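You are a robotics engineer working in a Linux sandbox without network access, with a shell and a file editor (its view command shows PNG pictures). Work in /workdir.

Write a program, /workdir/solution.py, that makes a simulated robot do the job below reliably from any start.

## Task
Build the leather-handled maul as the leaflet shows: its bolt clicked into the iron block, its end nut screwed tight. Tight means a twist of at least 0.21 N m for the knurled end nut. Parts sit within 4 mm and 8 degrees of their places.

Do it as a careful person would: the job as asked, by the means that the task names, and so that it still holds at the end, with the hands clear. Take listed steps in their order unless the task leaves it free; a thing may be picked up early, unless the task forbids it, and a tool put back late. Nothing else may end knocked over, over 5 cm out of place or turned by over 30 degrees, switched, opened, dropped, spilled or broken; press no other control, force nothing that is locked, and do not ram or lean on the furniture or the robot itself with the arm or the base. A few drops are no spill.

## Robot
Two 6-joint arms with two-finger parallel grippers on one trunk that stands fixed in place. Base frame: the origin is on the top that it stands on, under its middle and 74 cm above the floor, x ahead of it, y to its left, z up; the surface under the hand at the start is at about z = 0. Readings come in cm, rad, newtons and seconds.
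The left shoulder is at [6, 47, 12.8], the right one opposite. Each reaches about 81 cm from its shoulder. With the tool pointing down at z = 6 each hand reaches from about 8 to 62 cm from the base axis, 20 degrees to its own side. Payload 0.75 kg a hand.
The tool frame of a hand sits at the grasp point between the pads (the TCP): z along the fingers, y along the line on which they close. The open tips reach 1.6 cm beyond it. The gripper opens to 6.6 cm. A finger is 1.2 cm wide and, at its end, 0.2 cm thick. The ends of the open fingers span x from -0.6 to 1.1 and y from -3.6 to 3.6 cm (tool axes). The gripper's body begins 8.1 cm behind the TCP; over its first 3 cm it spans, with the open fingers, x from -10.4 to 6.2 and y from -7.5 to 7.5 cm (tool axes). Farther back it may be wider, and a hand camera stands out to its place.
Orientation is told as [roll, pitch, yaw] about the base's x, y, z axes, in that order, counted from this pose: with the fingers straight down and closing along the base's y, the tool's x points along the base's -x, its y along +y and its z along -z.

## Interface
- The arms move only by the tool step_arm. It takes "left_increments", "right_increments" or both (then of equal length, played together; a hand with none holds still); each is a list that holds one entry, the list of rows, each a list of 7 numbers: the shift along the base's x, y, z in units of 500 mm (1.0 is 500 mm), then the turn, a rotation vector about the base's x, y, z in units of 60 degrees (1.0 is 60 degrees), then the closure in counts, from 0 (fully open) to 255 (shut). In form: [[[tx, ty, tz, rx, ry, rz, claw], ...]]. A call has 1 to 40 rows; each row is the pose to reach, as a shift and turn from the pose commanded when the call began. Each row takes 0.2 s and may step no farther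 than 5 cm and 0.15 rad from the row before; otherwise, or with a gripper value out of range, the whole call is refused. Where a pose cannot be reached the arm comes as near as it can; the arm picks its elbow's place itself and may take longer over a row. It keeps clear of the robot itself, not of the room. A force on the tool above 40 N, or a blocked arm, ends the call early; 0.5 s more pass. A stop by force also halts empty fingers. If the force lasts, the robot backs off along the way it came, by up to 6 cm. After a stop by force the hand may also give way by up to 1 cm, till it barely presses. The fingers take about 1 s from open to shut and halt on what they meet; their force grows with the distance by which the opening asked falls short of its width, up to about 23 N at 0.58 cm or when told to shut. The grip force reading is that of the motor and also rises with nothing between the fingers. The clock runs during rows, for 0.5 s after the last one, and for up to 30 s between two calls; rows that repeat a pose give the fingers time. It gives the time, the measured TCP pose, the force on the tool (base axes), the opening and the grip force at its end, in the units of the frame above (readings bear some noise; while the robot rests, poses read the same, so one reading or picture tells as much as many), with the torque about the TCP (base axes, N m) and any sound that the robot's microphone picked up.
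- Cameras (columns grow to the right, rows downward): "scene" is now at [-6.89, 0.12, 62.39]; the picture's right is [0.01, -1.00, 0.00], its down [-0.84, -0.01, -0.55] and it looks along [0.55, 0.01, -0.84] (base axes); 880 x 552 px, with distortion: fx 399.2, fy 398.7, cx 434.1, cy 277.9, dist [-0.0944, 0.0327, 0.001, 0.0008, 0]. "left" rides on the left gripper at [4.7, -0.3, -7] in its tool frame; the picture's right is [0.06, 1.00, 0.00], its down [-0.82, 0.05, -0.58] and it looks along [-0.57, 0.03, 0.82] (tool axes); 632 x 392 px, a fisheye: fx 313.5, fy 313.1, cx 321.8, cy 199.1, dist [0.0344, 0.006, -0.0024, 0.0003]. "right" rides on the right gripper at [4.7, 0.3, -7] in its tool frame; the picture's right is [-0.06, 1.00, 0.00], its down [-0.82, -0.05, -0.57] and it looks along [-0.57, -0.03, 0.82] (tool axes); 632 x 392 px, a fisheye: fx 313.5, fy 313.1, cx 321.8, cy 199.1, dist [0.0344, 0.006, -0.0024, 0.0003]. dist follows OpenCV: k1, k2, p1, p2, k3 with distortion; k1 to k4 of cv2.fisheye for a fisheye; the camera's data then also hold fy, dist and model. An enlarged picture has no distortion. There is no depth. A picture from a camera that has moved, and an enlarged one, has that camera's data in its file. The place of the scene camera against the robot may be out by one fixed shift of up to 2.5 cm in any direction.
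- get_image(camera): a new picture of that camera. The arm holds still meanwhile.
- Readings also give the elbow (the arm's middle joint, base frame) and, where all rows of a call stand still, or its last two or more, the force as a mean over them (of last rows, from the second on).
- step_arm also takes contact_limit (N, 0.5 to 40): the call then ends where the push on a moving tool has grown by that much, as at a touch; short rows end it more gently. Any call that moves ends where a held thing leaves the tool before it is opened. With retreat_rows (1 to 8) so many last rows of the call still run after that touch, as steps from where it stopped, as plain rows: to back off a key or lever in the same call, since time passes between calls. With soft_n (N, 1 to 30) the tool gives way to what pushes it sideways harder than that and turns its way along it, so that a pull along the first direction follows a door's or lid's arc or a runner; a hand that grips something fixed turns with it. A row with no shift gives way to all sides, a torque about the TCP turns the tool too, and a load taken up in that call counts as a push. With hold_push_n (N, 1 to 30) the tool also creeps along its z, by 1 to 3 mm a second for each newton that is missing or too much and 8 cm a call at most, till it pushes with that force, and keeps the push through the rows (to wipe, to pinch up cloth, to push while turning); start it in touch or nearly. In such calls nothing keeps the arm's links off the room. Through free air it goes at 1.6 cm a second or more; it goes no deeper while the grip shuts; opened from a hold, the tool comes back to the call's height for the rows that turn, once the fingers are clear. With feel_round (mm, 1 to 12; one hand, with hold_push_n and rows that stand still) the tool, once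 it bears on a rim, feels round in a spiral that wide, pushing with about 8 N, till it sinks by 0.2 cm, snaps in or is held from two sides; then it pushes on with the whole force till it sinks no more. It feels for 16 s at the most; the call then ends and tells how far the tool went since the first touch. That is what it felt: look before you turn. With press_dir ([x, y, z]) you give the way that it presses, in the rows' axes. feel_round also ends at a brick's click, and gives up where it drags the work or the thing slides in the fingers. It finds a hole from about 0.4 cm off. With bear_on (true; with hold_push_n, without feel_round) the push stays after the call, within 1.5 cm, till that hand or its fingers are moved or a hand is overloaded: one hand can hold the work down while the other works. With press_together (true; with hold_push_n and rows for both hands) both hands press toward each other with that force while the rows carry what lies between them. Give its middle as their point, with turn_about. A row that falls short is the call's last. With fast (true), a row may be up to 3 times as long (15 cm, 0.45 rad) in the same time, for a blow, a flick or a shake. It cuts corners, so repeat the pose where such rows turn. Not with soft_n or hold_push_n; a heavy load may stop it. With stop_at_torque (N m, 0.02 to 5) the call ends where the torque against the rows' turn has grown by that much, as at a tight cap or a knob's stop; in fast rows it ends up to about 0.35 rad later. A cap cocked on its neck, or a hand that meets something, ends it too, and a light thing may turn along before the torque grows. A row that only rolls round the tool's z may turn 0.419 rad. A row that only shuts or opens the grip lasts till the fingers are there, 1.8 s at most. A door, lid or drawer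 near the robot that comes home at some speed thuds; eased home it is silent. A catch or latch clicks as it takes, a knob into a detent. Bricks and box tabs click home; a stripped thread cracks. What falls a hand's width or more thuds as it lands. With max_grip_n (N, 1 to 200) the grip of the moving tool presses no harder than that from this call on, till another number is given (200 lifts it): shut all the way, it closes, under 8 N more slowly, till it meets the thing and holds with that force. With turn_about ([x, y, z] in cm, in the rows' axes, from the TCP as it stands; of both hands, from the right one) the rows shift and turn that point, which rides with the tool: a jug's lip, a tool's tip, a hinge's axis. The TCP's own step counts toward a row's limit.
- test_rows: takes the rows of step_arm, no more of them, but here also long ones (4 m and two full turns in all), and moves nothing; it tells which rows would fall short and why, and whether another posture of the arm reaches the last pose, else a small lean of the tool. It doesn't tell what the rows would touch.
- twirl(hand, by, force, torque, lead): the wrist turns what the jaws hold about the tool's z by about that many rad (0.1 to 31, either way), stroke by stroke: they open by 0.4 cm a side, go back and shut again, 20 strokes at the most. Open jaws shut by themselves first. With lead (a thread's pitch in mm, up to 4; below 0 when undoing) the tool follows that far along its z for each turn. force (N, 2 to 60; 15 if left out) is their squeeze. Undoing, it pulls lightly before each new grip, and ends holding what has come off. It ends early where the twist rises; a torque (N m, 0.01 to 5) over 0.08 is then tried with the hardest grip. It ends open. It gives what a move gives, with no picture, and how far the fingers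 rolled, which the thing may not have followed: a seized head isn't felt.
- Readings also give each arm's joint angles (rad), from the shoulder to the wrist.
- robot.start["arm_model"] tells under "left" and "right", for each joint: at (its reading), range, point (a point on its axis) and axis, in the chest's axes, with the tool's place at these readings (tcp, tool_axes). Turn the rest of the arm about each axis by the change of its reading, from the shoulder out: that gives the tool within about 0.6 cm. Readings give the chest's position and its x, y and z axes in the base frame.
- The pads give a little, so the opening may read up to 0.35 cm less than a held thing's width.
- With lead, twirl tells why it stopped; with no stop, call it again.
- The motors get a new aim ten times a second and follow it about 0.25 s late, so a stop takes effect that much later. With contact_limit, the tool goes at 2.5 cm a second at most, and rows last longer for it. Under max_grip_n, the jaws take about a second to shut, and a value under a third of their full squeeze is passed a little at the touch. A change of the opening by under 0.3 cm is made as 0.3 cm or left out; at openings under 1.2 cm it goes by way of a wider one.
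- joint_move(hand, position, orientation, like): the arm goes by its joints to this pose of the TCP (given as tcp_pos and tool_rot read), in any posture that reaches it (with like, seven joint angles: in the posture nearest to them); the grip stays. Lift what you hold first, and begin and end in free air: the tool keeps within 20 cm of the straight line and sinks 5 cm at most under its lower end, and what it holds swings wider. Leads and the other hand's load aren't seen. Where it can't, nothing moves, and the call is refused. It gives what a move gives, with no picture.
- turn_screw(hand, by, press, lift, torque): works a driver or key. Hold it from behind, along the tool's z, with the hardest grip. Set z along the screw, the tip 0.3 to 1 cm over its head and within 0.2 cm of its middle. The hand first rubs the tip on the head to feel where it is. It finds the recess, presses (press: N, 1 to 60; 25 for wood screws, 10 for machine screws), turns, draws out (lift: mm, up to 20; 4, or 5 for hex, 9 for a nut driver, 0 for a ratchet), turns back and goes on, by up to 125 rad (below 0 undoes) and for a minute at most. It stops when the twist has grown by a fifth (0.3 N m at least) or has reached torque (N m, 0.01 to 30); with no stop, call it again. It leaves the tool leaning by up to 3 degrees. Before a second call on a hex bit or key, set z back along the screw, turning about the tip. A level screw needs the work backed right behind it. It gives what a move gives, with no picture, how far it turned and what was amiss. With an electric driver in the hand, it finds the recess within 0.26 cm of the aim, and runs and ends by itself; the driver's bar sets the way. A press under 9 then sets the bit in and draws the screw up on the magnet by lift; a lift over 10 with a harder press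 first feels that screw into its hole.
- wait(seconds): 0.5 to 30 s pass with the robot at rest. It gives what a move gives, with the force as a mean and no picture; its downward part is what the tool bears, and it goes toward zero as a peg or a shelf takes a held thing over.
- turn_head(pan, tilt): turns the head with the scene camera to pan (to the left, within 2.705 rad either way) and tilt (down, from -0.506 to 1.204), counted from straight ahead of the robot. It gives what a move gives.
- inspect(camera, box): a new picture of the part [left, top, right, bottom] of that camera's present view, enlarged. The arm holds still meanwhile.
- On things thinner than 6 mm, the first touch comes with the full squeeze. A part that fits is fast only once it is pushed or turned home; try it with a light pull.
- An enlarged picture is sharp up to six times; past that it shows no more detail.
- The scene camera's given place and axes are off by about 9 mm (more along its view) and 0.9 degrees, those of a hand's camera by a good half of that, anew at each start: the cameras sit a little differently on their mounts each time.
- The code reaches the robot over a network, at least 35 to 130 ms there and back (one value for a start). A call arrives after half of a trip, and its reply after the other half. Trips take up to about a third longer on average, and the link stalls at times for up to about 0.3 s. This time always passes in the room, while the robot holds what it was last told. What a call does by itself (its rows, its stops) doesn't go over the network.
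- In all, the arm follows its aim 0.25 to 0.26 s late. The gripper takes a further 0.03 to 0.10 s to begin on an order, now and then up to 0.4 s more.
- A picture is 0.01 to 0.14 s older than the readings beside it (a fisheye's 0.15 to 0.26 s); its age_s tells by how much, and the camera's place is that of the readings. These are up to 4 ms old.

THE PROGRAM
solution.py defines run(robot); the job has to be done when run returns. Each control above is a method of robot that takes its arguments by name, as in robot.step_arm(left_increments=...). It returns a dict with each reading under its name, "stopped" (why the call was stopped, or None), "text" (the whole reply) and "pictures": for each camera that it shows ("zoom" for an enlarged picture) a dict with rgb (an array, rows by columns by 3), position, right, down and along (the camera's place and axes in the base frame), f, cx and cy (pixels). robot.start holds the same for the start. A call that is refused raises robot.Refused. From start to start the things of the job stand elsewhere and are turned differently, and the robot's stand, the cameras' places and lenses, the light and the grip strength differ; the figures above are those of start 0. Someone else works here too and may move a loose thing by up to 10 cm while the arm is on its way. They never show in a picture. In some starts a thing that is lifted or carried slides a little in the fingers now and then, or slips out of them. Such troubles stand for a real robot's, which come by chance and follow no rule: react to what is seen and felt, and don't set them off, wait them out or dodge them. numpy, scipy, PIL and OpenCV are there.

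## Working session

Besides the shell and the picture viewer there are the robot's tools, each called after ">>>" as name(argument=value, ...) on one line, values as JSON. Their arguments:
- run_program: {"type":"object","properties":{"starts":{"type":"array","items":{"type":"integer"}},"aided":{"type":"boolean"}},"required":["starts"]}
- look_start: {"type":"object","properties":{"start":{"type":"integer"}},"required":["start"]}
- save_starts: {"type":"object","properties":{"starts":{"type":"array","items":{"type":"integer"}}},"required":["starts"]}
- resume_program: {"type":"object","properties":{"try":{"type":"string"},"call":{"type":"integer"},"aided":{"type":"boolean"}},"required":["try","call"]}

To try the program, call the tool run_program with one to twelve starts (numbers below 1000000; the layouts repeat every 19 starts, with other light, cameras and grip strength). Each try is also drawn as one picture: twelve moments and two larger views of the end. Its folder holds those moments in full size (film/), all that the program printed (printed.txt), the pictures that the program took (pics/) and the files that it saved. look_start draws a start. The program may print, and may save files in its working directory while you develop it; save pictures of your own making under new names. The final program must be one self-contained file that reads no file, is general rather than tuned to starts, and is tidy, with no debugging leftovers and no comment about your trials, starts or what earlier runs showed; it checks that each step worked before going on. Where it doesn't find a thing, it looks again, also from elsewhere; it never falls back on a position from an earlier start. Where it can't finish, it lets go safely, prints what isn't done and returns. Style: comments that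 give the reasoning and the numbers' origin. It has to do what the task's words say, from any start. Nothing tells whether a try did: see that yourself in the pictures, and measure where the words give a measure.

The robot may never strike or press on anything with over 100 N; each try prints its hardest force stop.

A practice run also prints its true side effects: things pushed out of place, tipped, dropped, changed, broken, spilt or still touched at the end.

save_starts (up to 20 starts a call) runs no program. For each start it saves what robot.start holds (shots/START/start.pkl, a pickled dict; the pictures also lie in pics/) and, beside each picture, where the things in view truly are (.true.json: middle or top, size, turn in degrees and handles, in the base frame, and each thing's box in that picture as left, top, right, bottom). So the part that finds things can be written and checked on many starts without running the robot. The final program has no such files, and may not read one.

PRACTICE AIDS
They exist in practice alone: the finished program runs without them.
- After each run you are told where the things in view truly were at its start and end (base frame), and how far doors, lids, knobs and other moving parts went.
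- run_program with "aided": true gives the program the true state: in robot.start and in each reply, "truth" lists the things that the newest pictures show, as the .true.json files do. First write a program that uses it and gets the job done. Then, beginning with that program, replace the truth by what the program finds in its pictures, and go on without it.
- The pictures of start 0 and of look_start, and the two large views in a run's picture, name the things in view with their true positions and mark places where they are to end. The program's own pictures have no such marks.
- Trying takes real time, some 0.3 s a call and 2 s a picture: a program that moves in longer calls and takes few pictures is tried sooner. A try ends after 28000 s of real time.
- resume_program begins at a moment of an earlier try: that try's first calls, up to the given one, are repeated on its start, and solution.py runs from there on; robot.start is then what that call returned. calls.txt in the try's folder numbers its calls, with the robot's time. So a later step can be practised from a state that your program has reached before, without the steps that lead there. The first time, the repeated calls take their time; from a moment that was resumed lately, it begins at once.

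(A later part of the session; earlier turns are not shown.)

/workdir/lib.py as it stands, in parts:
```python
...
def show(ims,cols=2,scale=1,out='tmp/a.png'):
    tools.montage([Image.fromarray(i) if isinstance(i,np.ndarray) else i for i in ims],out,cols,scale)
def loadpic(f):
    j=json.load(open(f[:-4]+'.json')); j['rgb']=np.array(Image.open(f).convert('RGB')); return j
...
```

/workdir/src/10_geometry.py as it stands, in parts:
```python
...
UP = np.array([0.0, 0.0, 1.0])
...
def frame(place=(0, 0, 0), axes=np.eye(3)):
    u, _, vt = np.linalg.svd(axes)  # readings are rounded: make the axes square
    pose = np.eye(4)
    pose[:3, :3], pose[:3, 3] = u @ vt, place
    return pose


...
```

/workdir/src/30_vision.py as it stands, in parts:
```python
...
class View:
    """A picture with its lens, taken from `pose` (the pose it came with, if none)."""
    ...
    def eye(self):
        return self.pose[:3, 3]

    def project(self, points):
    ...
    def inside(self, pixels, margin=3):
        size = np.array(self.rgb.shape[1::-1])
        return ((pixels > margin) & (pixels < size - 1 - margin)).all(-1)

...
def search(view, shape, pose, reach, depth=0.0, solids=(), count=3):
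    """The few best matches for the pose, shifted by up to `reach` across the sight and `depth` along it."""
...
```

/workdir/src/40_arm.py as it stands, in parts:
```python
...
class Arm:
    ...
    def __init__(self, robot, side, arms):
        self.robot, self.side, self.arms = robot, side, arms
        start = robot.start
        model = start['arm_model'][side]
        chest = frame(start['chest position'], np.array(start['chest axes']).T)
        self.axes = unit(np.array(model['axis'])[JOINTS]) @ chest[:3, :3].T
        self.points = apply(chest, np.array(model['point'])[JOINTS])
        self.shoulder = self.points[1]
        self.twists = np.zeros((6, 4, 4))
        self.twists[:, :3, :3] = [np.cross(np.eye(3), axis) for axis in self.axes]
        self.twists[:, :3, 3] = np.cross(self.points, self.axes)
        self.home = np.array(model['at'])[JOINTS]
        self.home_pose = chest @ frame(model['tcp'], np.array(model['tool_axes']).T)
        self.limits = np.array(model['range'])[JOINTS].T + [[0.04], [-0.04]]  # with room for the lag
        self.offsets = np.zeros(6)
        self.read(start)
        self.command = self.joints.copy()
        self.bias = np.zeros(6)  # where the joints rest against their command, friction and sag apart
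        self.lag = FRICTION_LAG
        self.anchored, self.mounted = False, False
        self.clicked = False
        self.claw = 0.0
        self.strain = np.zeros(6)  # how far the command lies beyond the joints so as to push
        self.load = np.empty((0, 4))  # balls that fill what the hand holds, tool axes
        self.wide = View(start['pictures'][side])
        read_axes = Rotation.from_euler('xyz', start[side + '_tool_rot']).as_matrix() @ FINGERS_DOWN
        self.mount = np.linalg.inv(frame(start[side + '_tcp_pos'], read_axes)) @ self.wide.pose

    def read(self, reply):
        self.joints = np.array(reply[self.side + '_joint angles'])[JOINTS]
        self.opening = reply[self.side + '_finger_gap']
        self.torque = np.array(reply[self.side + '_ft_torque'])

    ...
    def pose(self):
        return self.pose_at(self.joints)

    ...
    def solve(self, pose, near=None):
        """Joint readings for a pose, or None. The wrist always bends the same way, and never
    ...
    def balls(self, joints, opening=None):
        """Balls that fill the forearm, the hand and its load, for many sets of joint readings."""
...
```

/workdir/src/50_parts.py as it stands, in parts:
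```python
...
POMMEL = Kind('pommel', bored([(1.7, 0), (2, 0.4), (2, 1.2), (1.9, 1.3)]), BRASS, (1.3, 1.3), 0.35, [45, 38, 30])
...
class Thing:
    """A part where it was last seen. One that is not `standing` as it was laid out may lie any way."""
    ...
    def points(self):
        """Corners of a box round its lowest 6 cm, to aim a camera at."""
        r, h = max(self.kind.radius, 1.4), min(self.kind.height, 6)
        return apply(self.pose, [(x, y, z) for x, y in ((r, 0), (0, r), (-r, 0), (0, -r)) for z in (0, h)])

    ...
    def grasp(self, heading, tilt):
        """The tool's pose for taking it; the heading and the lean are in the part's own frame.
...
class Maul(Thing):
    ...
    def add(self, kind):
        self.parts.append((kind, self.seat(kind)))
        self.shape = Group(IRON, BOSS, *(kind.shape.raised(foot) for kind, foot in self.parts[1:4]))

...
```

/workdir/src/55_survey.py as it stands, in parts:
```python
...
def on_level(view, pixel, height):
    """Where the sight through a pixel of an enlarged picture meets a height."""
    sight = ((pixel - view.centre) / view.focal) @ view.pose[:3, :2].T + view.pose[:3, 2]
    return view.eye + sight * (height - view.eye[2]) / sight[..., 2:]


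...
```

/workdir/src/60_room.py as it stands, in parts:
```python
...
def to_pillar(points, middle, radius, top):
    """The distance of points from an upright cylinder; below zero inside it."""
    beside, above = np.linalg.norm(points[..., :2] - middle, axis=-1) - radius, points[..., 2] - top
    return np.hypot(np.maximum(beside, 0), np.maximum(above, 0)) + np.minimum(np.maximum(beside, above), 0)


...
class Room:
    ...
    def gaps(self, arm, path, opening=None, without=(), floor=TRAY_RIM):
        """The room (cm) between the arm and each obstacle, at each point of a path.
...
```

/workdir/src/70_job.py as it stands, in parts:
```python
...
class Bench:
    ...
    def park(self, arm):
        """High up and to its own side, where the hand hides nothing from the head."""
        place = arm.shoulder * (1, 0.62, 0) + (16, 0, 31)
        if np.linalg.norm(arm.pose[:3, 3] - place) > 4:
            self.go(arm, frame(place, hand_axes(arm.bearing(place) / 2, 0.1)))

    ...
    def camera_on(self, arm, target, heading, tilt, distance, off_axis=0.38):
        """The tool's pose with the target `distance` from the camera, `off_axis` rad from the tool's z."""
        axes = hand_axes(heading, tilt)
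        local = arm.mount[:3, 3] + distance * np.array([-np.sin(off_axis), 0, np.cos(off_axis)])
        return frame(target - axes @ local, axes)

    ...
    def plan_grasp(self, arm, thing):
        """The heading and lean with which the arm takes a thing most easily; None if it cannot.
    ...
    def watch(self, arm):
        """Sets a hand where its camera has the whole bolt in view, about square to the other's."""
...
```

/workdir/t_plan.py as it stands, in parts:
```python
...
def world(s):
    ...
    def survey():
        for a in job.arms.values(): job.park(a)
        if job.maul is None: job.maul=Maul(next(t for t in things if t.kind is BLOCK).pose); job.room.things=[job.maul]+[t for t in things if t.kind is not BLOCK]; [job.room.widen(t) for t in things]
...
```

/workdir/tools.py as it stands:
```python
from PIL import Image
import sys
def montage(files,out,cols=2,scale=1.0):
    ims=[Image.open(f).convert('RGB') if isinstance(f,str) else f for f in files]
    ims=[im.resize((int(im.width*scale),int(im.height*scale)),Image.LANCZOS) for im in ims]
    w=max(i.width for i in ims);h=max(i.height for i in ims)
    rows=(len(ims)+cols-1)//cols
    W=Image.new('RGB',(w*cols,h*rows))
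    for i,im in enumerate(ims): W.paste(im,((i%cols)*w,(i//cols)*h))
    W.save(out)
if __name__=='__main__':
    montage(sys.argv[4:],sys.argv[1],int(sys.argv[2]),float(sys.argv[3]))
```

View /workdir/runs/033_start87/film.png

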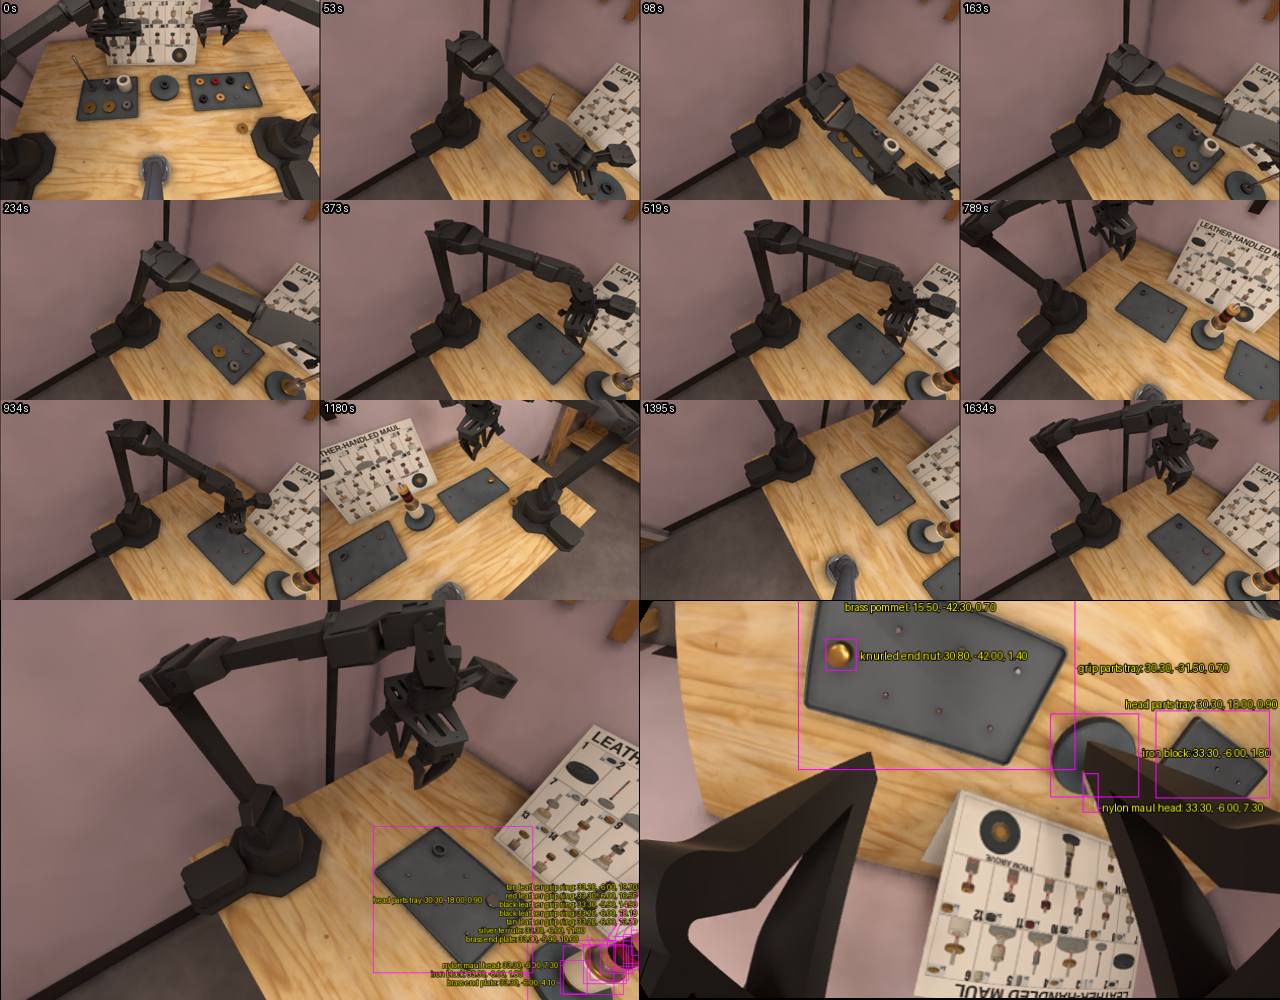

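```bash
cd /workdir && cat > tmp/pm.py <<'E'
import sys; sys.path.insert(0,'/workdir')
from lib import *
fs=sorted(glob.glob('runs/033_start87/pics/*_zoom.png'),key=lambda f:int(f.split('/')[-1].split('_')[0]))
ims=[]
for f in fs[-150:]:
    j=json.load(open(f[:-4]+'.json')); j['rgb']=np.zeros(Image.open(f).size[::-1]+(3,),np.uint8)
    v=View(j); p=v.project(np.array([[15.5,-42.3,0.7]]))[0]
    loc=(np.array([15.5,-42.3,.7])-v.eye)@v.pose[:3,:3]
    if v.inside(p,15) and loc[2]>0:
        print(f[-13:],v.eye.round(),p.round(),end='; ')
        ims.append((f,p,v.eye[2]>55))
out=[]
seen=set()
for f,p,head in ims[::-1]:
    key=(head,tuple((p/30).round()))
    if key in seen: continue
    seen.add(key)
    im=Image.open(f).convert('RGB'); h=110 if head else 200
    out.append(im.crop((p[0]-h,p[1]-h,p[0]+h,p[1]+h)).resize((330,330)))
show(out[:8],4,1)
E
python3 tmp/pm.py
```

```text
/428_zoom.png [-8. -6. 63.] [648. 311.]; /433_zoom.png [-12.  -6.  61.] [352.  34.]; /440_zoom.png [-7. -4. 64.] [795. 484.]; /444_zoom.png [-10.  -8.  64.] [439. 429.]; /457_zoom.png [  6. -23.  17.] [378. 549.]; /473_zoom.png [-8. -6. 63.] [649. 311.]; /481_zoom.png [ 19. -31.  17.] [355. 309.]; /489_zoom.png [-8. -6. 63.] [647. 310.]; /494_zoom.png [-12.  -6.  61.] [351.  37.]; /500_zoom.png [-7. -4. 64.] [796. 483.]; /505_zoom.png [-10.  -8.  64.] [438. 431.]; /534_zoom.png [-8. -6. 63.] [647. 307.]; /538_zoom.png [-12.  -6.  61.] [351.  35.]; /544_zoom.png [-7. -4. 64.] [797. 484.]; /549_zoom.png [-10.  -8.  64.] [438. 430.]; /578_zoom.png [-8. -6. 63.] [648. 308.]; /582_zoom.png [-12.  -6.  61.] [352.  36.]; /588_zoom.png [-7. -4. 64.] [796. 483.]; /593_zoom.png [-10.  -8.  64.] [436. 429.]; /621_zoom.png [-8. -6. 63.] [648. 309.]; /625_zoom.png [-12.  -6.  61.] [353.  36.]; /632_zoom.png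 [-7. -4. 64.] [795. 483.]; /636_zoom.png [-10.  -8.  64.] [438. 426.]; /644_zoom.png [ 19. -31.  17.] [358. 307.]; /652_zoom.png [-8. -6. 63.] [647. 309.]; /656_zoom.png [-12.  -6.  61.] [351.  34.]; /662_zoom.png [-7. -4. 64.] [795. 481.]; /667_zoom.png [-10.  -8.  64.] [438. 427.]; 
```

View /workdir/tmp/a.png

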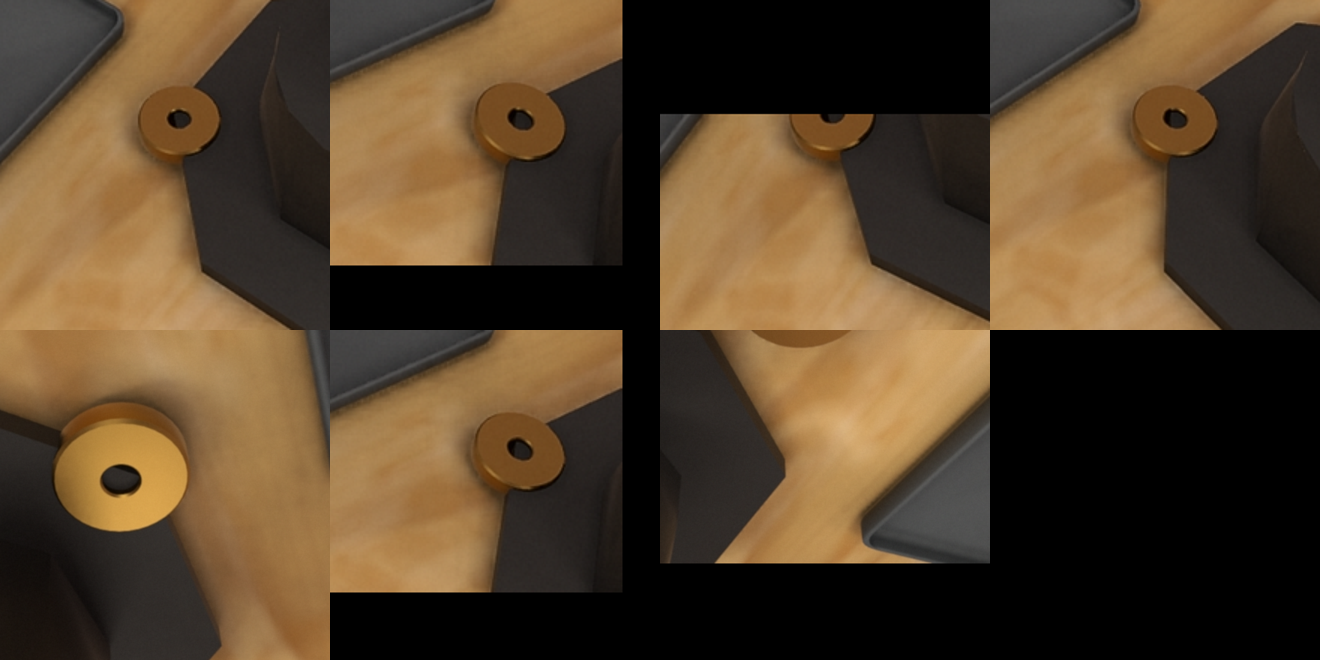

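```bash
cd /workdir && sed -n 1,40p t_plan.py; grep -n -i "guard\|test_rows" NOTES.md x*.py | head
```

```text
from lib import *
import lib
names = {'iron': BLOCK, 'nylon': NYLON, 'plate': PLATE, 'ferrule': FERRULE, 'core': CORE, 'tan ': TAN, 'black': BLACK, 'red ': RED, 'pommel': POMMEL, 'bolt': BOLT, 'nut': NUT}
OUT=[]
def _note(*a):
    if a[0] in('TROUBLE','steep'): OUT.append(' '.join(map(str,a)))
    if a[0]=='took': OUT.append('%s:%d'%(a[1][:3],round(a[2][1])) if round(a[2][1])<45 else a[1][:3])
    if a[0]=='plan' and a[3]>2.5: OUT.append('(%s c%.1f h%d)'%(a[1][0],a[3],a[4]))
    if a[0]=='lowered' and a[1]>.3: OUT.append('drop%.1f'%a[1])
lib.note=_note; lib.truth=lambda *a: []
def world(s):
    r=Fake(); r.start=pickle.load(open(f'shots/{s}/start.pkl','rb')); job=Job(r); r.last=r.start
    T=json.load(open(f'shots/{s}/pics/000_scene.true.json'))['things']
    things=[Thing(k,frame([*t['centre'][:2],t['foot_top_z'][0]],rotation(np.radians(t['yaw'])*UP))) for t in T for n,k in names.items() if n in t['name']]
    def survey():
        for a in job.arms.values(): job.park(a)
        if job.maul is None: job.maul=Maul(next(t for t in things if t.kind is BLOCK).pose); job.room.things=[job.maul]+[t for t in things if t.kind is not BLOCK]; [job.room.widen(t) for t in things]
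    job.survey=survey; job.rows=0
    for a in job.arms.values():
        def follow(path,*x,a=a,opening=None,push=(0,0,0),**k):
            a.joints=path[-1]
            if opening: a.opening=opening
            if push[2]<-15: a.clicked=True
            job.rows+=1
            return {'stopped':None}
        def grip(o,a=a): a.opening=o or 2*(job.to_do+[NUT])[0].radius
        a.follow=follow; a.grip=grip; a.anchored=a.mounted=True; a.find_mount=lambda p:None
    def see(arm,th,reach,landmark=False):
        v=View(r.start['pictures']['left']); return v
    job.see=see; job.find_in_hand=lambda *a:None; job.seated=lambda *a:True
    job.sight=lambda arm,held,fixed,level,reach: np.linalg.inv(job.axis[arm.side]@frame(level*UP))@arm.pose@job.in_hand
    job.find_nut=lambda arm,reach: setattr(job,'gap',max(0,job.gap-.2)); job.felt_twist=lambda arm:.3 if job.gap<.01 and job.gap0 else 0; job.gap0=True
    return job
if __name__=='__main__':
  for s in map(int,sys.argv[1:]):
    job=world(s); t=time.time(); OUT.clear()
    try: job.build()
    except Trouble as e: OUT.append('FAILED')
    print(s,' '.join(OUT),'%.0fs'%(time.time()-t),flush=True)
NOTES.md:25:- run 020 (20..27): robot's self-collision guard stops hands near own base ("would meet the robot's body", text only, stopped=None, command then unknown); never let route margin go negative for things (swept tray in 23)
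x10.py:9:        return robot.r.test_rows(right_increments=[rows])['text']
```

```bash
cd /workdir && cat x10.py; ls runs | grep -E "^02[12]"; cat > tmp/foot.py <<'E'
import sys; sys.path.insert(0,'/workdir')
from t_plan import *
job=world(11); job.survey(); arm=job.arms['right']; job.watch(job.arms['left'])
job.room.things=[job.maul]
print(arm.limits.round(2), arm.points.round(1))
for b in (25,55,90,120):
  for tilt in (0,10,20,30,38,45):
    res=[]
    for d in (10.6,11.4,12.2,13,13.8,14.6,15.4):
        pl=arm.shoulder*(1,1,0)+d*np.array([np.cos(np.radians(b)),np.sin(np.radians(b)),0])
        th=Thing(POMMEL,frame(pl)); best=(-9,0)
        for h in range(0,360,10):
            g=th.grasp(np.radians(b+h),np.radians(tilt)); j=arm.solve(g)
            if j is None: continue
            gp=job.room.gaps(arm,j,POMMEL.opening,[th],floor=-10)[0]
            best=max(best,(round(gp[-1],1),h))
        res.append('%5.1f@%3d'%best)
    print(b,tilt,' '.join(res))
E
python3 tmp/foot.py
```

```text
import re
def experiment(robot):
    job = Job(robot); arm = job.arms['right']; rng = np.random.default_rng(int(abs(robot.start['left_tcp_pos'][0]) * 100))
    arm.follow(arm.line(moved(arm.pose, (-5, -10, 5))), opening=6.6)
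    units = np.repeat([50.0, np.radians(60)], 3); out = []
    def test(path):
        poses = arm.pose_at(np.array([arm.command, *path]))
        rows = [[*map(float, difference(poses[0], p) / units), 0] for p in poses[1:]]
        return robot.r.test_rows(right_increments=[rows])['text']
    n = 0
    while n < 260:
        tilt = rng.uniform(0.3, 1.05)
        if n % 4:
            b = rng.uniform(-0.6, 2.4); out_dir = np.array([np.cos(b), np.sin(b), 0]); h = b + rng.uniform(-np.pi, np.pi); z = rng.choice([2, 2.5, 4, 7, 12, 20])
            places = [arm.shoulder * (1, 1, 0) + r * out_dir + z * UP for r in np.linspace(30, 10, 30)]
        else:
            y = rng.uniform(-12, 12); h = rng.uniform(-0.5, 0.9); z = rng.uniform(3, 26)
            places = [np.array([x, y, z]) for x in np.linspace(30, 10, 30)]
        q = arm.solve(frame(places[0], hand_axes(h, tilt)))
        if q is None: continue
        line = [q]
        for p in places[1:]:
            q = arm.solve(frame(p, hand_axes(h, tilt)), q)
            if q is None or np.abs(q - line[-1]).max() > .3: break
            line.append(q)
        if len(line) < 12: continue
        n += 1
        path = list(np.linspace(arm.command, line[0], 11)[1:-1]) + line
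        try: t = test(path)
        except robot.Refused as e: t = 'REF ' + str(e)
        out.append((np.array(path), t, n % 4 == 1))
    pickle.dump(out, open('probe.pkl', 'wb'))
021_start0
022_start0
022_start19
[[-3.01 -1.78  0.07 -3.01 -1.79 -3.01]
 [ 3.01  1.18  3.07  3.01  2.16  3.01]] [[  6.  -47.    8. ]
 [  6.  -47.   12.8]
 [ 14.4 -39.6  41.3]
 [ 29.3 -26.4  42.3]
 [ 36.8 -19.8  42.8]
 [ 36.7 -19.9  32.3]]
25 0  -0.8@  0  -0.4@  0   0.4@  0   1.0@  0   1.0@350   1.0@350   1.1@340
25 10  -1.6@  0  -0.9@  0  -0.7@  0   0.0@  0   0.1@350   0.1@350   0.6@200
25 20  -2.4@200  -1.6@200  -0.9@200  -0.1@200   0.6@200   1.4@200   2.1@200
25 30  -2.8@210  -2.0@210  -0.8@200   0.0@200   0.8@200   1.6@200   2.4@200
25 38  -2.7@210  -2.0@210  -1.2@210  -0.4@210   0.4@210   1.2@210   2.0@210
25 45  -3.1@220  -2.3@220  -1.1@210  -0.3@210   0.5@210   1.2@210   2.0@210
55 0  -0.8@  0  -0.4@  0   0.4@  0   1.0@  0   1.0@350   1.0@350   1.1@340
55 10  -1.6@  0  -0.9@  0  -0.7@  0   0.0@  0   0.1@350   0.1@350   0.6@200
55 20  -2.4@200  -1.6@200  -0.9@200  -0.1@200   0.6@200   1.4@200   2.1@200
55 30  -2.8@210  -2.0@210  -0.8@200   0.0@200   0.8@200   1.6@200   2.4@200
55 38  -2.7@210  -2.0@210  -1.2@210  -0.4@210   0.4@210   1.2@210   2.0@210
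55 45  -3.1@220  -2.3@220  -1.1@210  -0.3@210   0.5@210   1.2@210   2.0@210
90 0  -0.8@  0  -0.4@  0   0.4@  0   1.0@  0   1.0@350   1.0@350   1.1@340
90 10  -1.6@  0  -0.9@  0  -0.7@  0   0.0@  0   0.1@350   0.1@350   0.6@200
90 20  -2.4@200  -1.6@200  -0.9@200  -0.1@200   0.6@200   1.4@200   2.1@200
90 30  -2.8@210  -2.0@210  -0.8@200   0.0@200   0.8@200   1.6@200   2.4@200
90 38  -2.7@210  -2.0@210  -1.2@210  -0.4@210   0.4@210   1.2@210   2.0@210
90 45  -3.1@220  -2.3@220  -1.1@210  -0.3@210   0.5@210   1.2@210   2.0@210
120 0  -0.8@  0  -0.4@  0   0.4@  0   0.9@  0   1.0@350   1.0@350   1.1@340
120 10  -1.6@  0  -0.9@  0  -0.7@  0   0.0@  0   0.1@350   0.1@350   0.6@200
120 20  -2.4@200  -1.6@200  -0.9@200  -0.1@200   0.6@200   1.4@160   2.1@160
120 30  -2.8@210  -2.0@210  -0.8@200   0.0@200   0.8@200   1.6@200   2.4@160
120 38  -2.7@210  -2.0@210  -1.2@210  -0.4@210   0.4@210   1.2@210   2.0@150
120 45  -3.1@220  -2.3@220  -1.1@210  -0.3@210   0.5@210   1.2@210   2.0@210
```

```bash
cd /workdir && cat > tmp/foot2.py <<'E'
import sys; sys.path.insert(0,'/workdir')
from t_plan import *
import re
offs=[]
for f in sorted(glob.glob('runs/02[3-9]*/notes.txt')+glob.glob('runs/035*/notes.txt')):
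    m=re.findall(r'offsets right \[([^\]]*)\]',open(f).read())
    if m: offs.append(tuple(float(x) for x in m[-1].split()))
offs=np.radians(sorted(set(offs))); print(len(offs), np.degrees(offs).std(0))
job=world(11); job.survey(); arm=job.arms['right']; job.watch(job.arms['left'])
job.room.things=[job.maul]
b=np.radians(63); out=np.array([np.cos(b),np.sin(b),0])
def margin(d,tilts,heads):
    th=Thing(POMMEL,frame(arm.shoulder*(1,1,0)+d*out)); best=(-9,0,0)
    for tilt in tilts:
        for h in heads:
            g=th.grasp(b+np.radians(h),np.radians(tilt)); j=arm.solve(g)
            if j is None: continue
            gp=job.room.gaps(arm,j,POMMEL.opening,[th],floor=-10)[0]
            best=max(best,(round(gp[-1],1),h,tilt))
    return best
for o in offs[::2]:
    arm.offsets=o
    th=Thing(POMMEL,frame(arm.shoulder*(1,1,0)+14.5*out))
    print(np.degrees(o).round(0), job.plan_grasp(arm,th) is not None, margin(14.5,(45,38,30),range(130,231,10)), margin(12,(-15,-10,-5,0),range(-20,21,10)), margin(12,(0,5,10,15,20),range(150,211,10)),flush=True)
E
python3 tmp/foot2.py
```

```text
50 [1.39 0.37 0.34 2.49 1.82 2.16]
[-2. -0.  0.  5.  1.  2.] True (np.float64(1.8), 200, 45) (np.float64(1.5), -10, -15) (np.float64(-1.0), 160, 20)
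[-2. -1.  1.  0.  2. -1.] True (np.float64(2.5), 160, 38) (np.float64(1.6), 10, -15) (np.float64(-0.1), 200, 20)
[-2. -1.  0.  4.  0.  2.] True (np.float64(1.9), 200, 45) (np.float64(1.6), -10, -15) (np.float64(-0.6), 190, 20)
[-1. -1.  0.  3.  3.  5.] True (np.float64(2.5), 190, 45) (np.float64(1.3), 10, -15) (np.float64(-0.3), 190, 20)
[-1. -0.  0.  2.  0.  1.] True (np.float64(1.8), 200, 38) (np.float64(1.4), 0, -15) (np.float64(-0.7), 160, 20)
[-0. -0.  0.  2.  0.  1.] True (np.float64(1.7), 200, 38) (np.float64(1.4), 0, -15) (np.float64(-0.7), 160, 20)
[-0. -0. -0.  2. -1.  0.] True (np.float64(1.1), 160, 30) (np.float64(0.7), 0, -10) (np.float64(-1.3), 160, 20)
[-0. -1.  0.  4.  2. -2.] True (np.float64(2.3), 160, 38) (np.float64(1.4), 10, -15) (np.float64(-0.5), 160, 20)
[-0. -1.  0.  4.  2. -1.] True (np.float64(2.2), 160, 38) (np.float64(1.4), 10, -15) (np.float64(-0.5), 160, 20)
[-0. -0.  0. -1.  0.  2.] True (np.float64(1.9), 200, 45) (np.float64(1.7), 0, -15) (np.float64(-0.6), 160, 20)
[ 0. -0. -0. -1.  1.  2.] True (np.float64(1.7), 200, 45) (np.float64(1.6), 0, -15) (np.float64(-0.8), 160, 20)
[ 0.  0.  0. -4. -3.  2.] True (np.float64(1.2), 200, 45) (np.float64(0.4), 10, -10) (np.float64(-1.6), 200, 20)
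[-0.  0. -0.  2. -1.  2.] True (np.float64(1.1), 200, 38) (np.float64(0.7), 0, -10) (np.float64(-1.2), 160, 20)
[-0.  0. -1. -0. -2.  1.] False (np.float64(0.5), 200, 38) (np.float64(0.2), 0, -15) (np.float64(-2.1), 160, 20)
[ 0.  0. -0.  2. -1.  2.] True (np.float64(1.1), 200, 45) (np.float64(0.6), 0, -10) (np.float64(-1.3), 160, 20)
[ 0.  0. -0. -1.  1.  2.] True (np.float64(1.7), 200, 45) (np.float64(1.5), 0, -15) (np.float64(-0.9), 160, 20)
[ 0. -0.  0. -3.  4.  3.] True (np.float64(2.9), 200, 45) (np.float64(1.4), -20, -15) (np.float64(-0.0), 200, 20)
[ 0.  0.  0. -1. -0. -0.] True (np.float64(1.5), 200, 30) (np.float64(1.2), 0, -10) (np.float64(-1.0), 200, 20)
[ 0. -1.  1. -1. -1.  4.] True (np.float64(1.8), 190, 30) (np.float64(1.2), 0, -15) (np.float64(-0.7), 190, 20)
[ 1.  0. -0.  1. -1. -2.] True (np.float64(1.0), 160, 45) (np.float64(0.7), 0, -10) (np.float64(-1.7), 200, 20)
[ 1.  0. -0. -4.  1. -2.] True (np.float64(1.9), 160, 45) (np.float64(1.5), 10, -15) (np.float64(-0.9), 200, 20)
[ 2. -0.  0. -4.  1. -2.] True (np.float64(2.1), 160, 45) (np.float64(1.6), 10, -15) (np.float64(-0.8), 200, 20)
[ 2.  0.  0. -4.  1. -2.] True (np.float64(2.0), 160, 45) (np.float64(1.5), 10, -15) (np.float64(-0.9), 210, 20)
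[ 3.  0.  0. -4. -3. -4.] True (np.float64(0.9), 170, 38) (np.float64(0.2), 10, -10) (np.float64(-2.0), 170, 20)
[ 4.  0.  0. -3. -3. -4.] True (np.float64(1.2), 170, 45) (np.float64(0.3), 10, -10) (np.float64(-1.9), 170, 20)
```

```bash
cd /workdir && cat > tmp/pm2.py <<'E'
import sys; sys.path.insert(0,'/workdir')
from lib import *
fs=sorted(glob.glob('runs/033_start87/pics/*_zoom.png'),key=lambda f:int(f.split('/')[-1].split('_')[0]))
out=[]
for f in fs:
    n=int(f.split('/')[-1].split('_')[0])
    if n<405: continue
    j=json.load(open(f[:-4]+'.json'))
    if j['position'][2]>55: print('H',end=' '); continue
    v=View(loadpic(f)); g=on_level(v,np.array(v.rgb.shape[1::-1])/2,0.7)
    print(n,g[:2].round(),end=' ')
    if np.linalg.norm(g[:2]-(33.3,-6))>4: 
        im=cv2.resize(v.rgb,(260,260)); cv2.putText(im,str(n),(5,20),0,.7,(255,255,0),2); out.append(im)
show(out[:24],6,1)
E
python3 tmp/pm2.py
```

```text
408 [94. 31.] 409 [75. 20.] 410 [-150.  638.] 412 [70. 16.] 413 [ 1806. -6252.] 415 [79. 21.] 416 [ 185. -541.] 420 [  68. -132.] H H H H H H H H H H 449 [32. -4.] 451 [35. -5.] 454 [ 12. -34.] 457 [ 10. -34.] 463 [ 13. -33.] H H H 477 [33. -4.] 479 [34. -6.] 481 [ 15. -42.] H H H H H H H H H H 509 [32. -4.] 511 [35. -5.] 514 [41. 13.] 516 [41. 11.] 519 [42. 12.] 521 [42. 14.] 525 [39. 13.] H H H H H H H H H H 553 [33. -4.] 555 [35. -5.] 558 [39. 21.] 561 [39. 20.] 563 [39. 20.] 565 [39. 21.] 569 [38. 24.] H H H H H H H H H H 597 [32. -4.] 599 [35. -5.] 602 [40. 29.] 604 [40. 28.] 606 [41. 28.] 609 [42. 31.] 613 [38. 27.] H H H H H H H H H H 640 [33. -4.] 642 [34. -5.] 644 [ 14. -42.] H H H H H H H H H H 671 [32. -4.] 673 [34. -5.] 675 [41. -9.] 677 [43. -8.] 681 [ 44. -10.] 
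```

View /workdir/tmp/a.png

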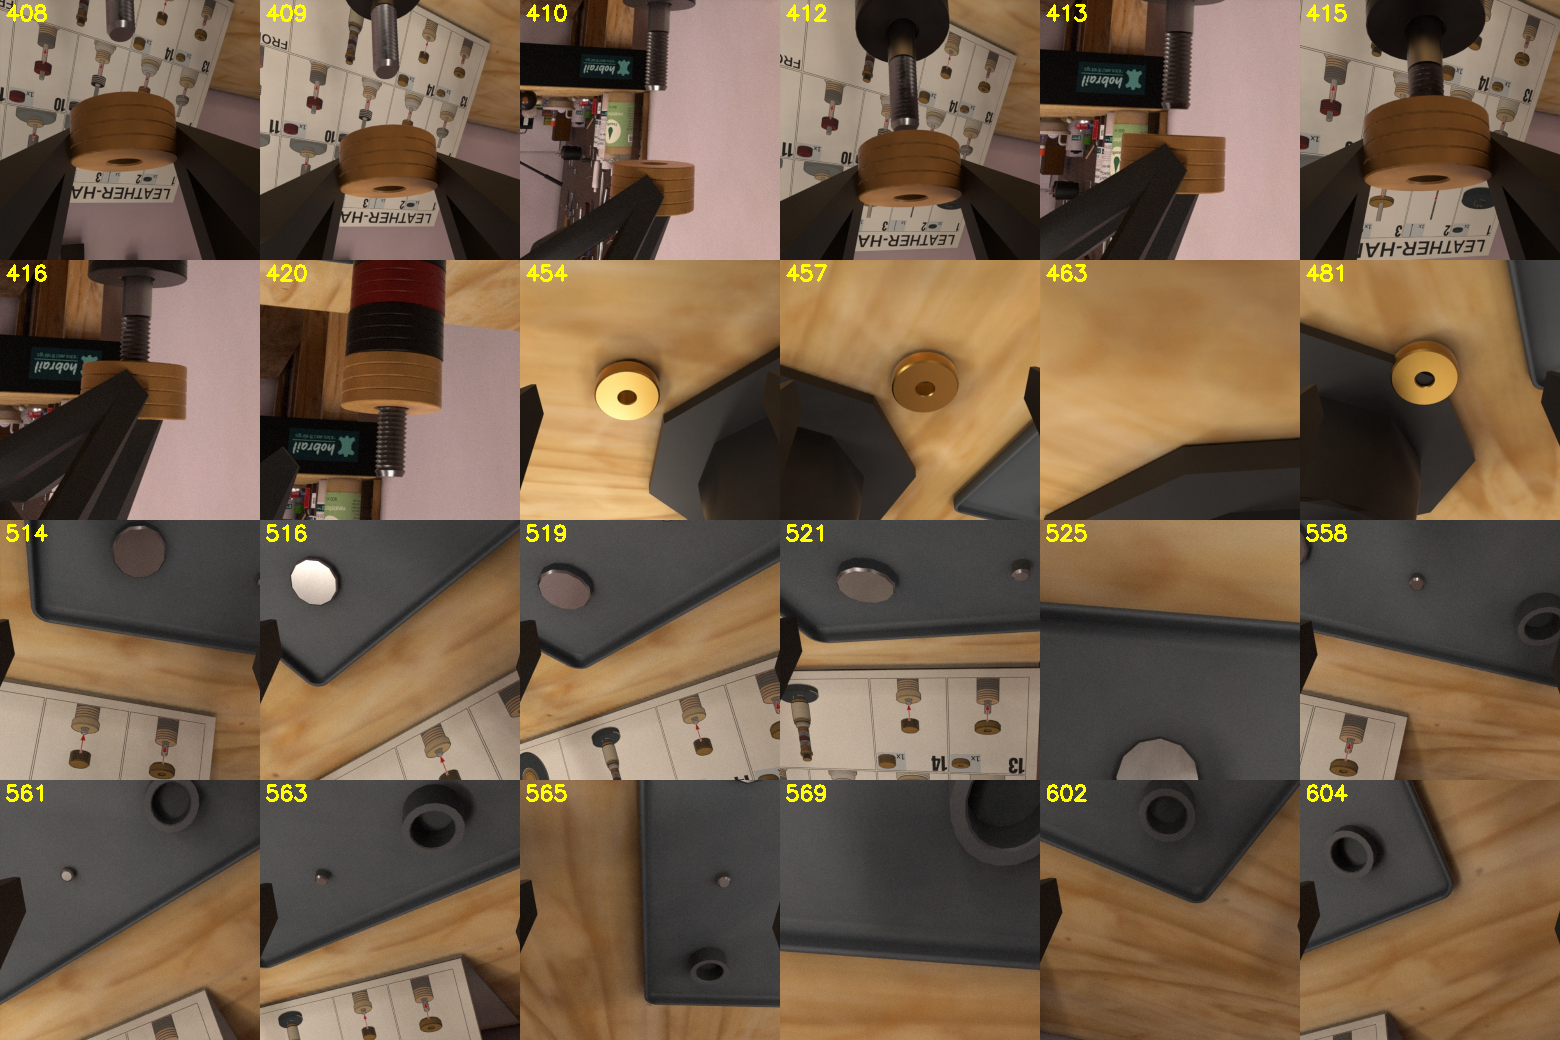

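```bash
cd /workdir && grep -h "took pommel" runs/02[69]*/notes.txt | awk '{print $(NF-2)}' | sort | tr '\n' ' '; cat > tmp/foot3.py <<'E'
import sys; sys.path.insert(0,'/workdir')
from t_plan import *
job=world(11); job.survey(); arm=job.arms['right']; job.park(job.arms['left'])
job.room.things=[job.maul]
b=np.radians(26); out=np.array([np.cos(b),np.sin(b),0])
for d in (9.5,10.6,12,14.5):
  pl=arm.shoulder*(1,1,0)+d*out+0.7*UP
  for dist in (21,25):
    ok=[]
    for aside,tilt in [(-0.8, 0.2), (0.9, 0.3), (0, 0), (0, 0.45), (2.2, 0.2), (-2.2, 0.2), (0.5, 0.7), (-0.5, 0.7),(2.6,.1),(-2.6,.1),(1.6,0.1),(-1.6,0.1),(np.pi,0),(2.6,-.2),(-2.6,-.2),(2.2,0),(-2.2,0),(1.3,-.2),(-1.3,-.2)]:
        pose=job.camera_on(arm,pl,b+aside,tilt,dist,0.5); j=arm.solve(pose)
        if j is not None: ok.append('(%.1f %.1f: %.1f)'%(aside,tilt,job.room.gaps(arm,j).min()))
    print(d,dist,' '.join(ok))
# probe: own margin at the first refused row
import re
for f in glob.glob('runs/022*/probe.pkl'):
    P=pickle.load(open(f,'rb')); s=int(f.split('start')[1].split('/')[0])%19; res=[]
    print(P[1][1][:300])
    for path,t,_ in P:
        m=re.search(r'[Rr]ows? (\d+)',t)
        if not m or 'body' not in t: continue
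        k=int(m.group(1))-1
        if k<11 or k>=len(path): continue
        c,r=arm.balls(path[k-1:k+1],6.6); g=to_pillar(c,arm.shoulder[:2],11.2,7.9)-r; g[:,:6]=99
        own=job.room.gaps(arm,path[k-1:k+1],6.6)[:,-1]
        if abs(own[1]-g[1].min())<1e-6 and r[g[1].argmin()]==0: res.append((round(own[0],1),round(own[1],1),round(c[1,g[1].argmin(),2])))
    print(sorted(tuple(map(float,x)) for x in res))
E
python3 tmp/foot3.py
```

```text
3.81 3.81 3.81 3.82 3.83 3.83 3.84 3.85 3.86 3.86 3.86 3.87 3.88 3.88 3.88 3.89 3.9 3.92 3.92 3.92 3.92 3.92 3.92 3.93 9.5 21 (-0.8 0.2: -3.0) (0.9 0.3: -1.8) (0.0 0.0: -0.5) (2.2 0.2: 2.7) (-2.2 0.2: 2.6) (0.5 0.7: -3.7) (-0.5 0.7: -3.7) (2.6 0.1: 3.6) (-2.6 0.1: 3.4) (1.6 0.1: 2.0) (-1.6 0.1: 2.0) (2.6 -0.2: 1.6) (-2.6 -0.2: 1.2) (2.2 0.0: 2.7) (-2.2 0.0: 2.7) (1.3 -0.2: 0.1) (-1.3 -0.2: -0.3)
9.5 25 (-0.8 0.2: -0.9) (0.9 0.3: 1.1) (0.0 0.0: -1.2) (2.2 0.2: 6.5) (-2.2 0.2: 6.4) (0.5 0.7: -2.2) (-0.5 0.7: -2.2) (2.6 0.1: 6.1) (-2.6 0.1: 6.0) (1.6 0.1: 5.3) (-1.6 0.1: 5.0) (2.6 -0.2: 4.1) (-2.6 -0.2: 3.7) (2.2 0.0: 6.0) (-2.2 0.0: 5.7) (1.3 -0.2: 1.8) (-1.3 -0.2: 1.4)
10.6 21 (-0.8 0.2: -2.2) (0.9 0.3: -1.5) (0.0 0.0: 0.2) (2.2 0.2: 3.5) (-2.2 0.2: 3.3) (0.5 0.7: -3.7) (-0.5 0.7: -3.7) (2.6 0.1: 4.4) (-2.6 0.1: 4.1) (1.6 0.1: 2.0) (-1.6 0.1: 2.0) (2.6 -0.2: 2.0) (-2.6 -0.2: 1.7) (2.2 0.0: 3.1) (-2.2 0.0: 3.0) (1.3 -0.2: 1.2) (-1.3 -0.2: 0.7)
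10.6 25 (-0.8 0.2: -0.8) (0.9 0.3: 1.0) (0.0 0.0: -0.7) (2.2 0.2: 7.2) (-2.2 0.2: 7.1) (0.5 0.7: -2.2) (-0.5 0.7: -2.2) (2.6 0.1: 6.8) (-2.6 0.1: 6.6) (1.6 0.1: 5.4) (-1.6 0.1: 5.4) (2.6 -0.2: 4.5) (-2.6 -0.2: 4.2) (2.2 0.0: 6.7) (-2.2 0.0: 6.4) (1.3 -0.2: 2.6) (-1.3 -0.2: 2.2)
12 21 (-0.8 0.2: -1.4) (0.9 0.3: -0.6) (0.0 0.0: 0.8) (2.2 0.2: 4.6) (-2.2 0.2: 4.4) (0.5 0.7: -3.7) (-0.5 0.7: -3.7) (2.6 0.1: 5.3) (-2.6 0.1: 5.1) (1.6 0.1: 2.0) (-1.6 0.1: 2.0) (2.6 -0.2: 2.7) (-2.6 -0.2: 2.4) (2.2 0.0: 3.8) (-2.2 0.0: 3.7) (1.3 -0.2: 2.6) (-1.3 -0.2: 2.1)
12 25 (-0.8 0.2: -0.3) (0.9 0.3: 1.3) (0.0 0.0: 0.3) (2.2 0.2: 8.1) (-2.2 0.2: 8.0) (0.5 0.7: -2.2) (-0.5 0.7: -2.2) (2.6 0.1: 7.7) (-2.6 0.1: 7.5) (1.6 0.1: 5.6) (-1.6 0.1: 5.5) (2.6 -0.2: 5.2) (-2.6 -0.2: 4.9) (2.2 0.0: 7.6) (-2.2 0.0: 7.3) (1.3 -0.2: 3.8) (-1.3 -0.2: 3.3)
14.5 21 (-0.8 0.2: -0.1) (0.9 0.3: 0.4) (0.0 0.0: 2.1) (0.0 0.5: -5.0) (2.2 0.2: 6.8) (-2.2 0.2: 6.5) (0.5 0.7: -3.7) (-0.5 0.7: -3.8) (2.6 0.1: 7.1) (-2.6 0.1: 6.9) (1.6 0.1: 2.8) (-1.6 0.1: 2.6) (2.6 -0.2: 4.2) (-2.6 -0.2: 3.9) (2.2 0.0: 5.7) (-2.2 0.0: 5.4) (1.3 -0.2: 3.5) (-1.3 -0.2: 3.5)
14.5 25 (-0.8 0.2: 1.3) (0.9 0.3: 2.5) (0.0 0.0: 2.3) (2.2 0.2: 10.0) (-2.2 0.2: 9.8) (0.5 0.7: -2.2) (-0.5 0.7: -2.2) (2.6 0.1: 9.2) (-2.6 0.1: 9.0) (1.6 0.1: 6.3) (-1.6 0.1: 6.1) (2.6 -0.2: 6.5) (-2.6 -0.2: 6.3) (2.2 0.0: 9.1) (-2.2 0.0: 8.9) (1.3 -0.2: 6.0) (-1.3 -0.2: 5.5)
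right hand would fall short: row 32, 33, 34, 35, 36, 37 (row 32: the arm would meet the robot's body; short by 0.7 cm and 0.0 rad; no clear posture reaches the last pose from here)
[(-0.9, -1.4, 6.0), (-0.7, -0.8, 6.0), (-0.6, -0.8, 6.0), (-0.5, -1.2, 6.0), (-0.4, -1.1, 6.0), (-0.4, -1.1, 6.0), (-0.3, -1.0, 6.0), (-0.2, -0.9, 6.0), (-0.2, -0.9, 6.0), (-0.1, -0.8, 6.0), (-0.1, -0.8, 6.0), (-0.0, -0.3, 6.0), (0.1, -0.5, 3.0), (0.1, -0.5, 6.0), (0.1, -0.5, 7.0), (0.1, -0.5, 7.0), (0.1, -0.4, 6.0), (0.1, -0.2, 6.0), (0.1, -0.1, 8.0), (0.1, -0.1, 8.0), (0.1, 0.0, 7.0), (0.1, 0.1, 8.0), (0.2, -0.4, 4.0), (0.2, -0.3, 6.0), (0.2, -0.3, 8.0), (0.2, -0.1, 6.0), (0.2, -0.0, 7.0), (0.2, 0.0, 8.0), (0.2, 0.0, 8.0), (0.3, -0.4, 6.0), (0.3, -0.3, 6.0), (0.3, -0.3, 7.0), (0.3, -0.1, 8.0), (0.3, -0.0, 6.0), (0.3, -0.0, 8.0), (0.3, -0.0, 8.0), (0.4, -0.3, 6.0), (0.4, -0.2, 6.0), (0.4, -0.1, 6.0), (0.4, 0.0, 6.0), (0.5, -0.2, 3.0), (0.5, -0.2, 6.0), (0.5, -0.2, 7.0), (0.5, -0.2, 7.0), (0.5, -0.2, 7.0), (0.5, -0.2, 7.0), (0.6, -0.1, 4.0), (0.6, 0.0, 6.0), (0.6, 0.5, 8.0), (0.7, 0.0, 3.0), (0.7, 0.1, 8.0), (0.8, 0.1, 8.0), (0.8, 0.2, 4.0), (0.9, 0.2, 1.0), (0.9, 0.2, 3.0), (0.9, 0.2, 8.0), (0.9, 0.5, 7.0)]
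right hand would fall short: row 24, 25, 26, 27, 28, 29, 30, 31, 32, 33, 34 (row 24: the arm would meet the robot's body; short by 0.3 cm and 0.0 rad; no clear posture reaches the last pose from here)
[(-0.5, -1.2, 1.0), (-0.4, -1.1, 6.0), (-0.3, -0.8, 6.0), (-0.3, -0.8, 6.0), (-0.3, -0.6, 6.0), (-0.1, -0.7, 3.0), (-0.1, -0.1, 8.0), (-0.1, -0.1, 8.0), (-0.0, -0.7, 6.0), (0.0, -0.6, 6.0), (-0.0, -0.5, 6.0), (0.0, -0.2, 8.0), (-0.0, -0.0, 8.0), (0.0, 0.0, 8.0), (0.1, 0.0, 6.0), (0.2, -0.5, 7.0), (0.2, -0.4, 6.0), (0.2, -0.4, 7.0), (0.2, -0.1, 6.0), (0.2, 0.2, 8.0), (0.3, -0.3, 6.0), (0.3, -0.3, 6.0), (0.3, -0.3, 7.0), (0.3, -0.3, 8.0), (0.4, -0.3, 7.0), (0.4, -0.2, 2.0), (0.4, -0.2, 6.0), (0.4, -0.2, 6.0), (0.4, -0.2, 7.0), (0.4, 0.1, 8.0), (0.4, 0.2, 7.0), (0.5, -0.1, 4.0), (0.5, -0.0, 8.0), (0.6, -0.1, 6.0), (0.6, -0.1, 6.0), (0.6, -0.1, 8.0), (0.7, -0.0, 3.0), (0.7, -0.0, 6.0), (0.7, 0.0, 6.0), (0.8, 0.1, 3.0), (0.8, 0.1, 6.0), (0.8, 0.1, 7.0), (0.8, 0.1, 8.0), (0.9, 0.2, 7.0), (0.9, 0.3, 6.0), (0.9, 0.3, 6.0)]
```

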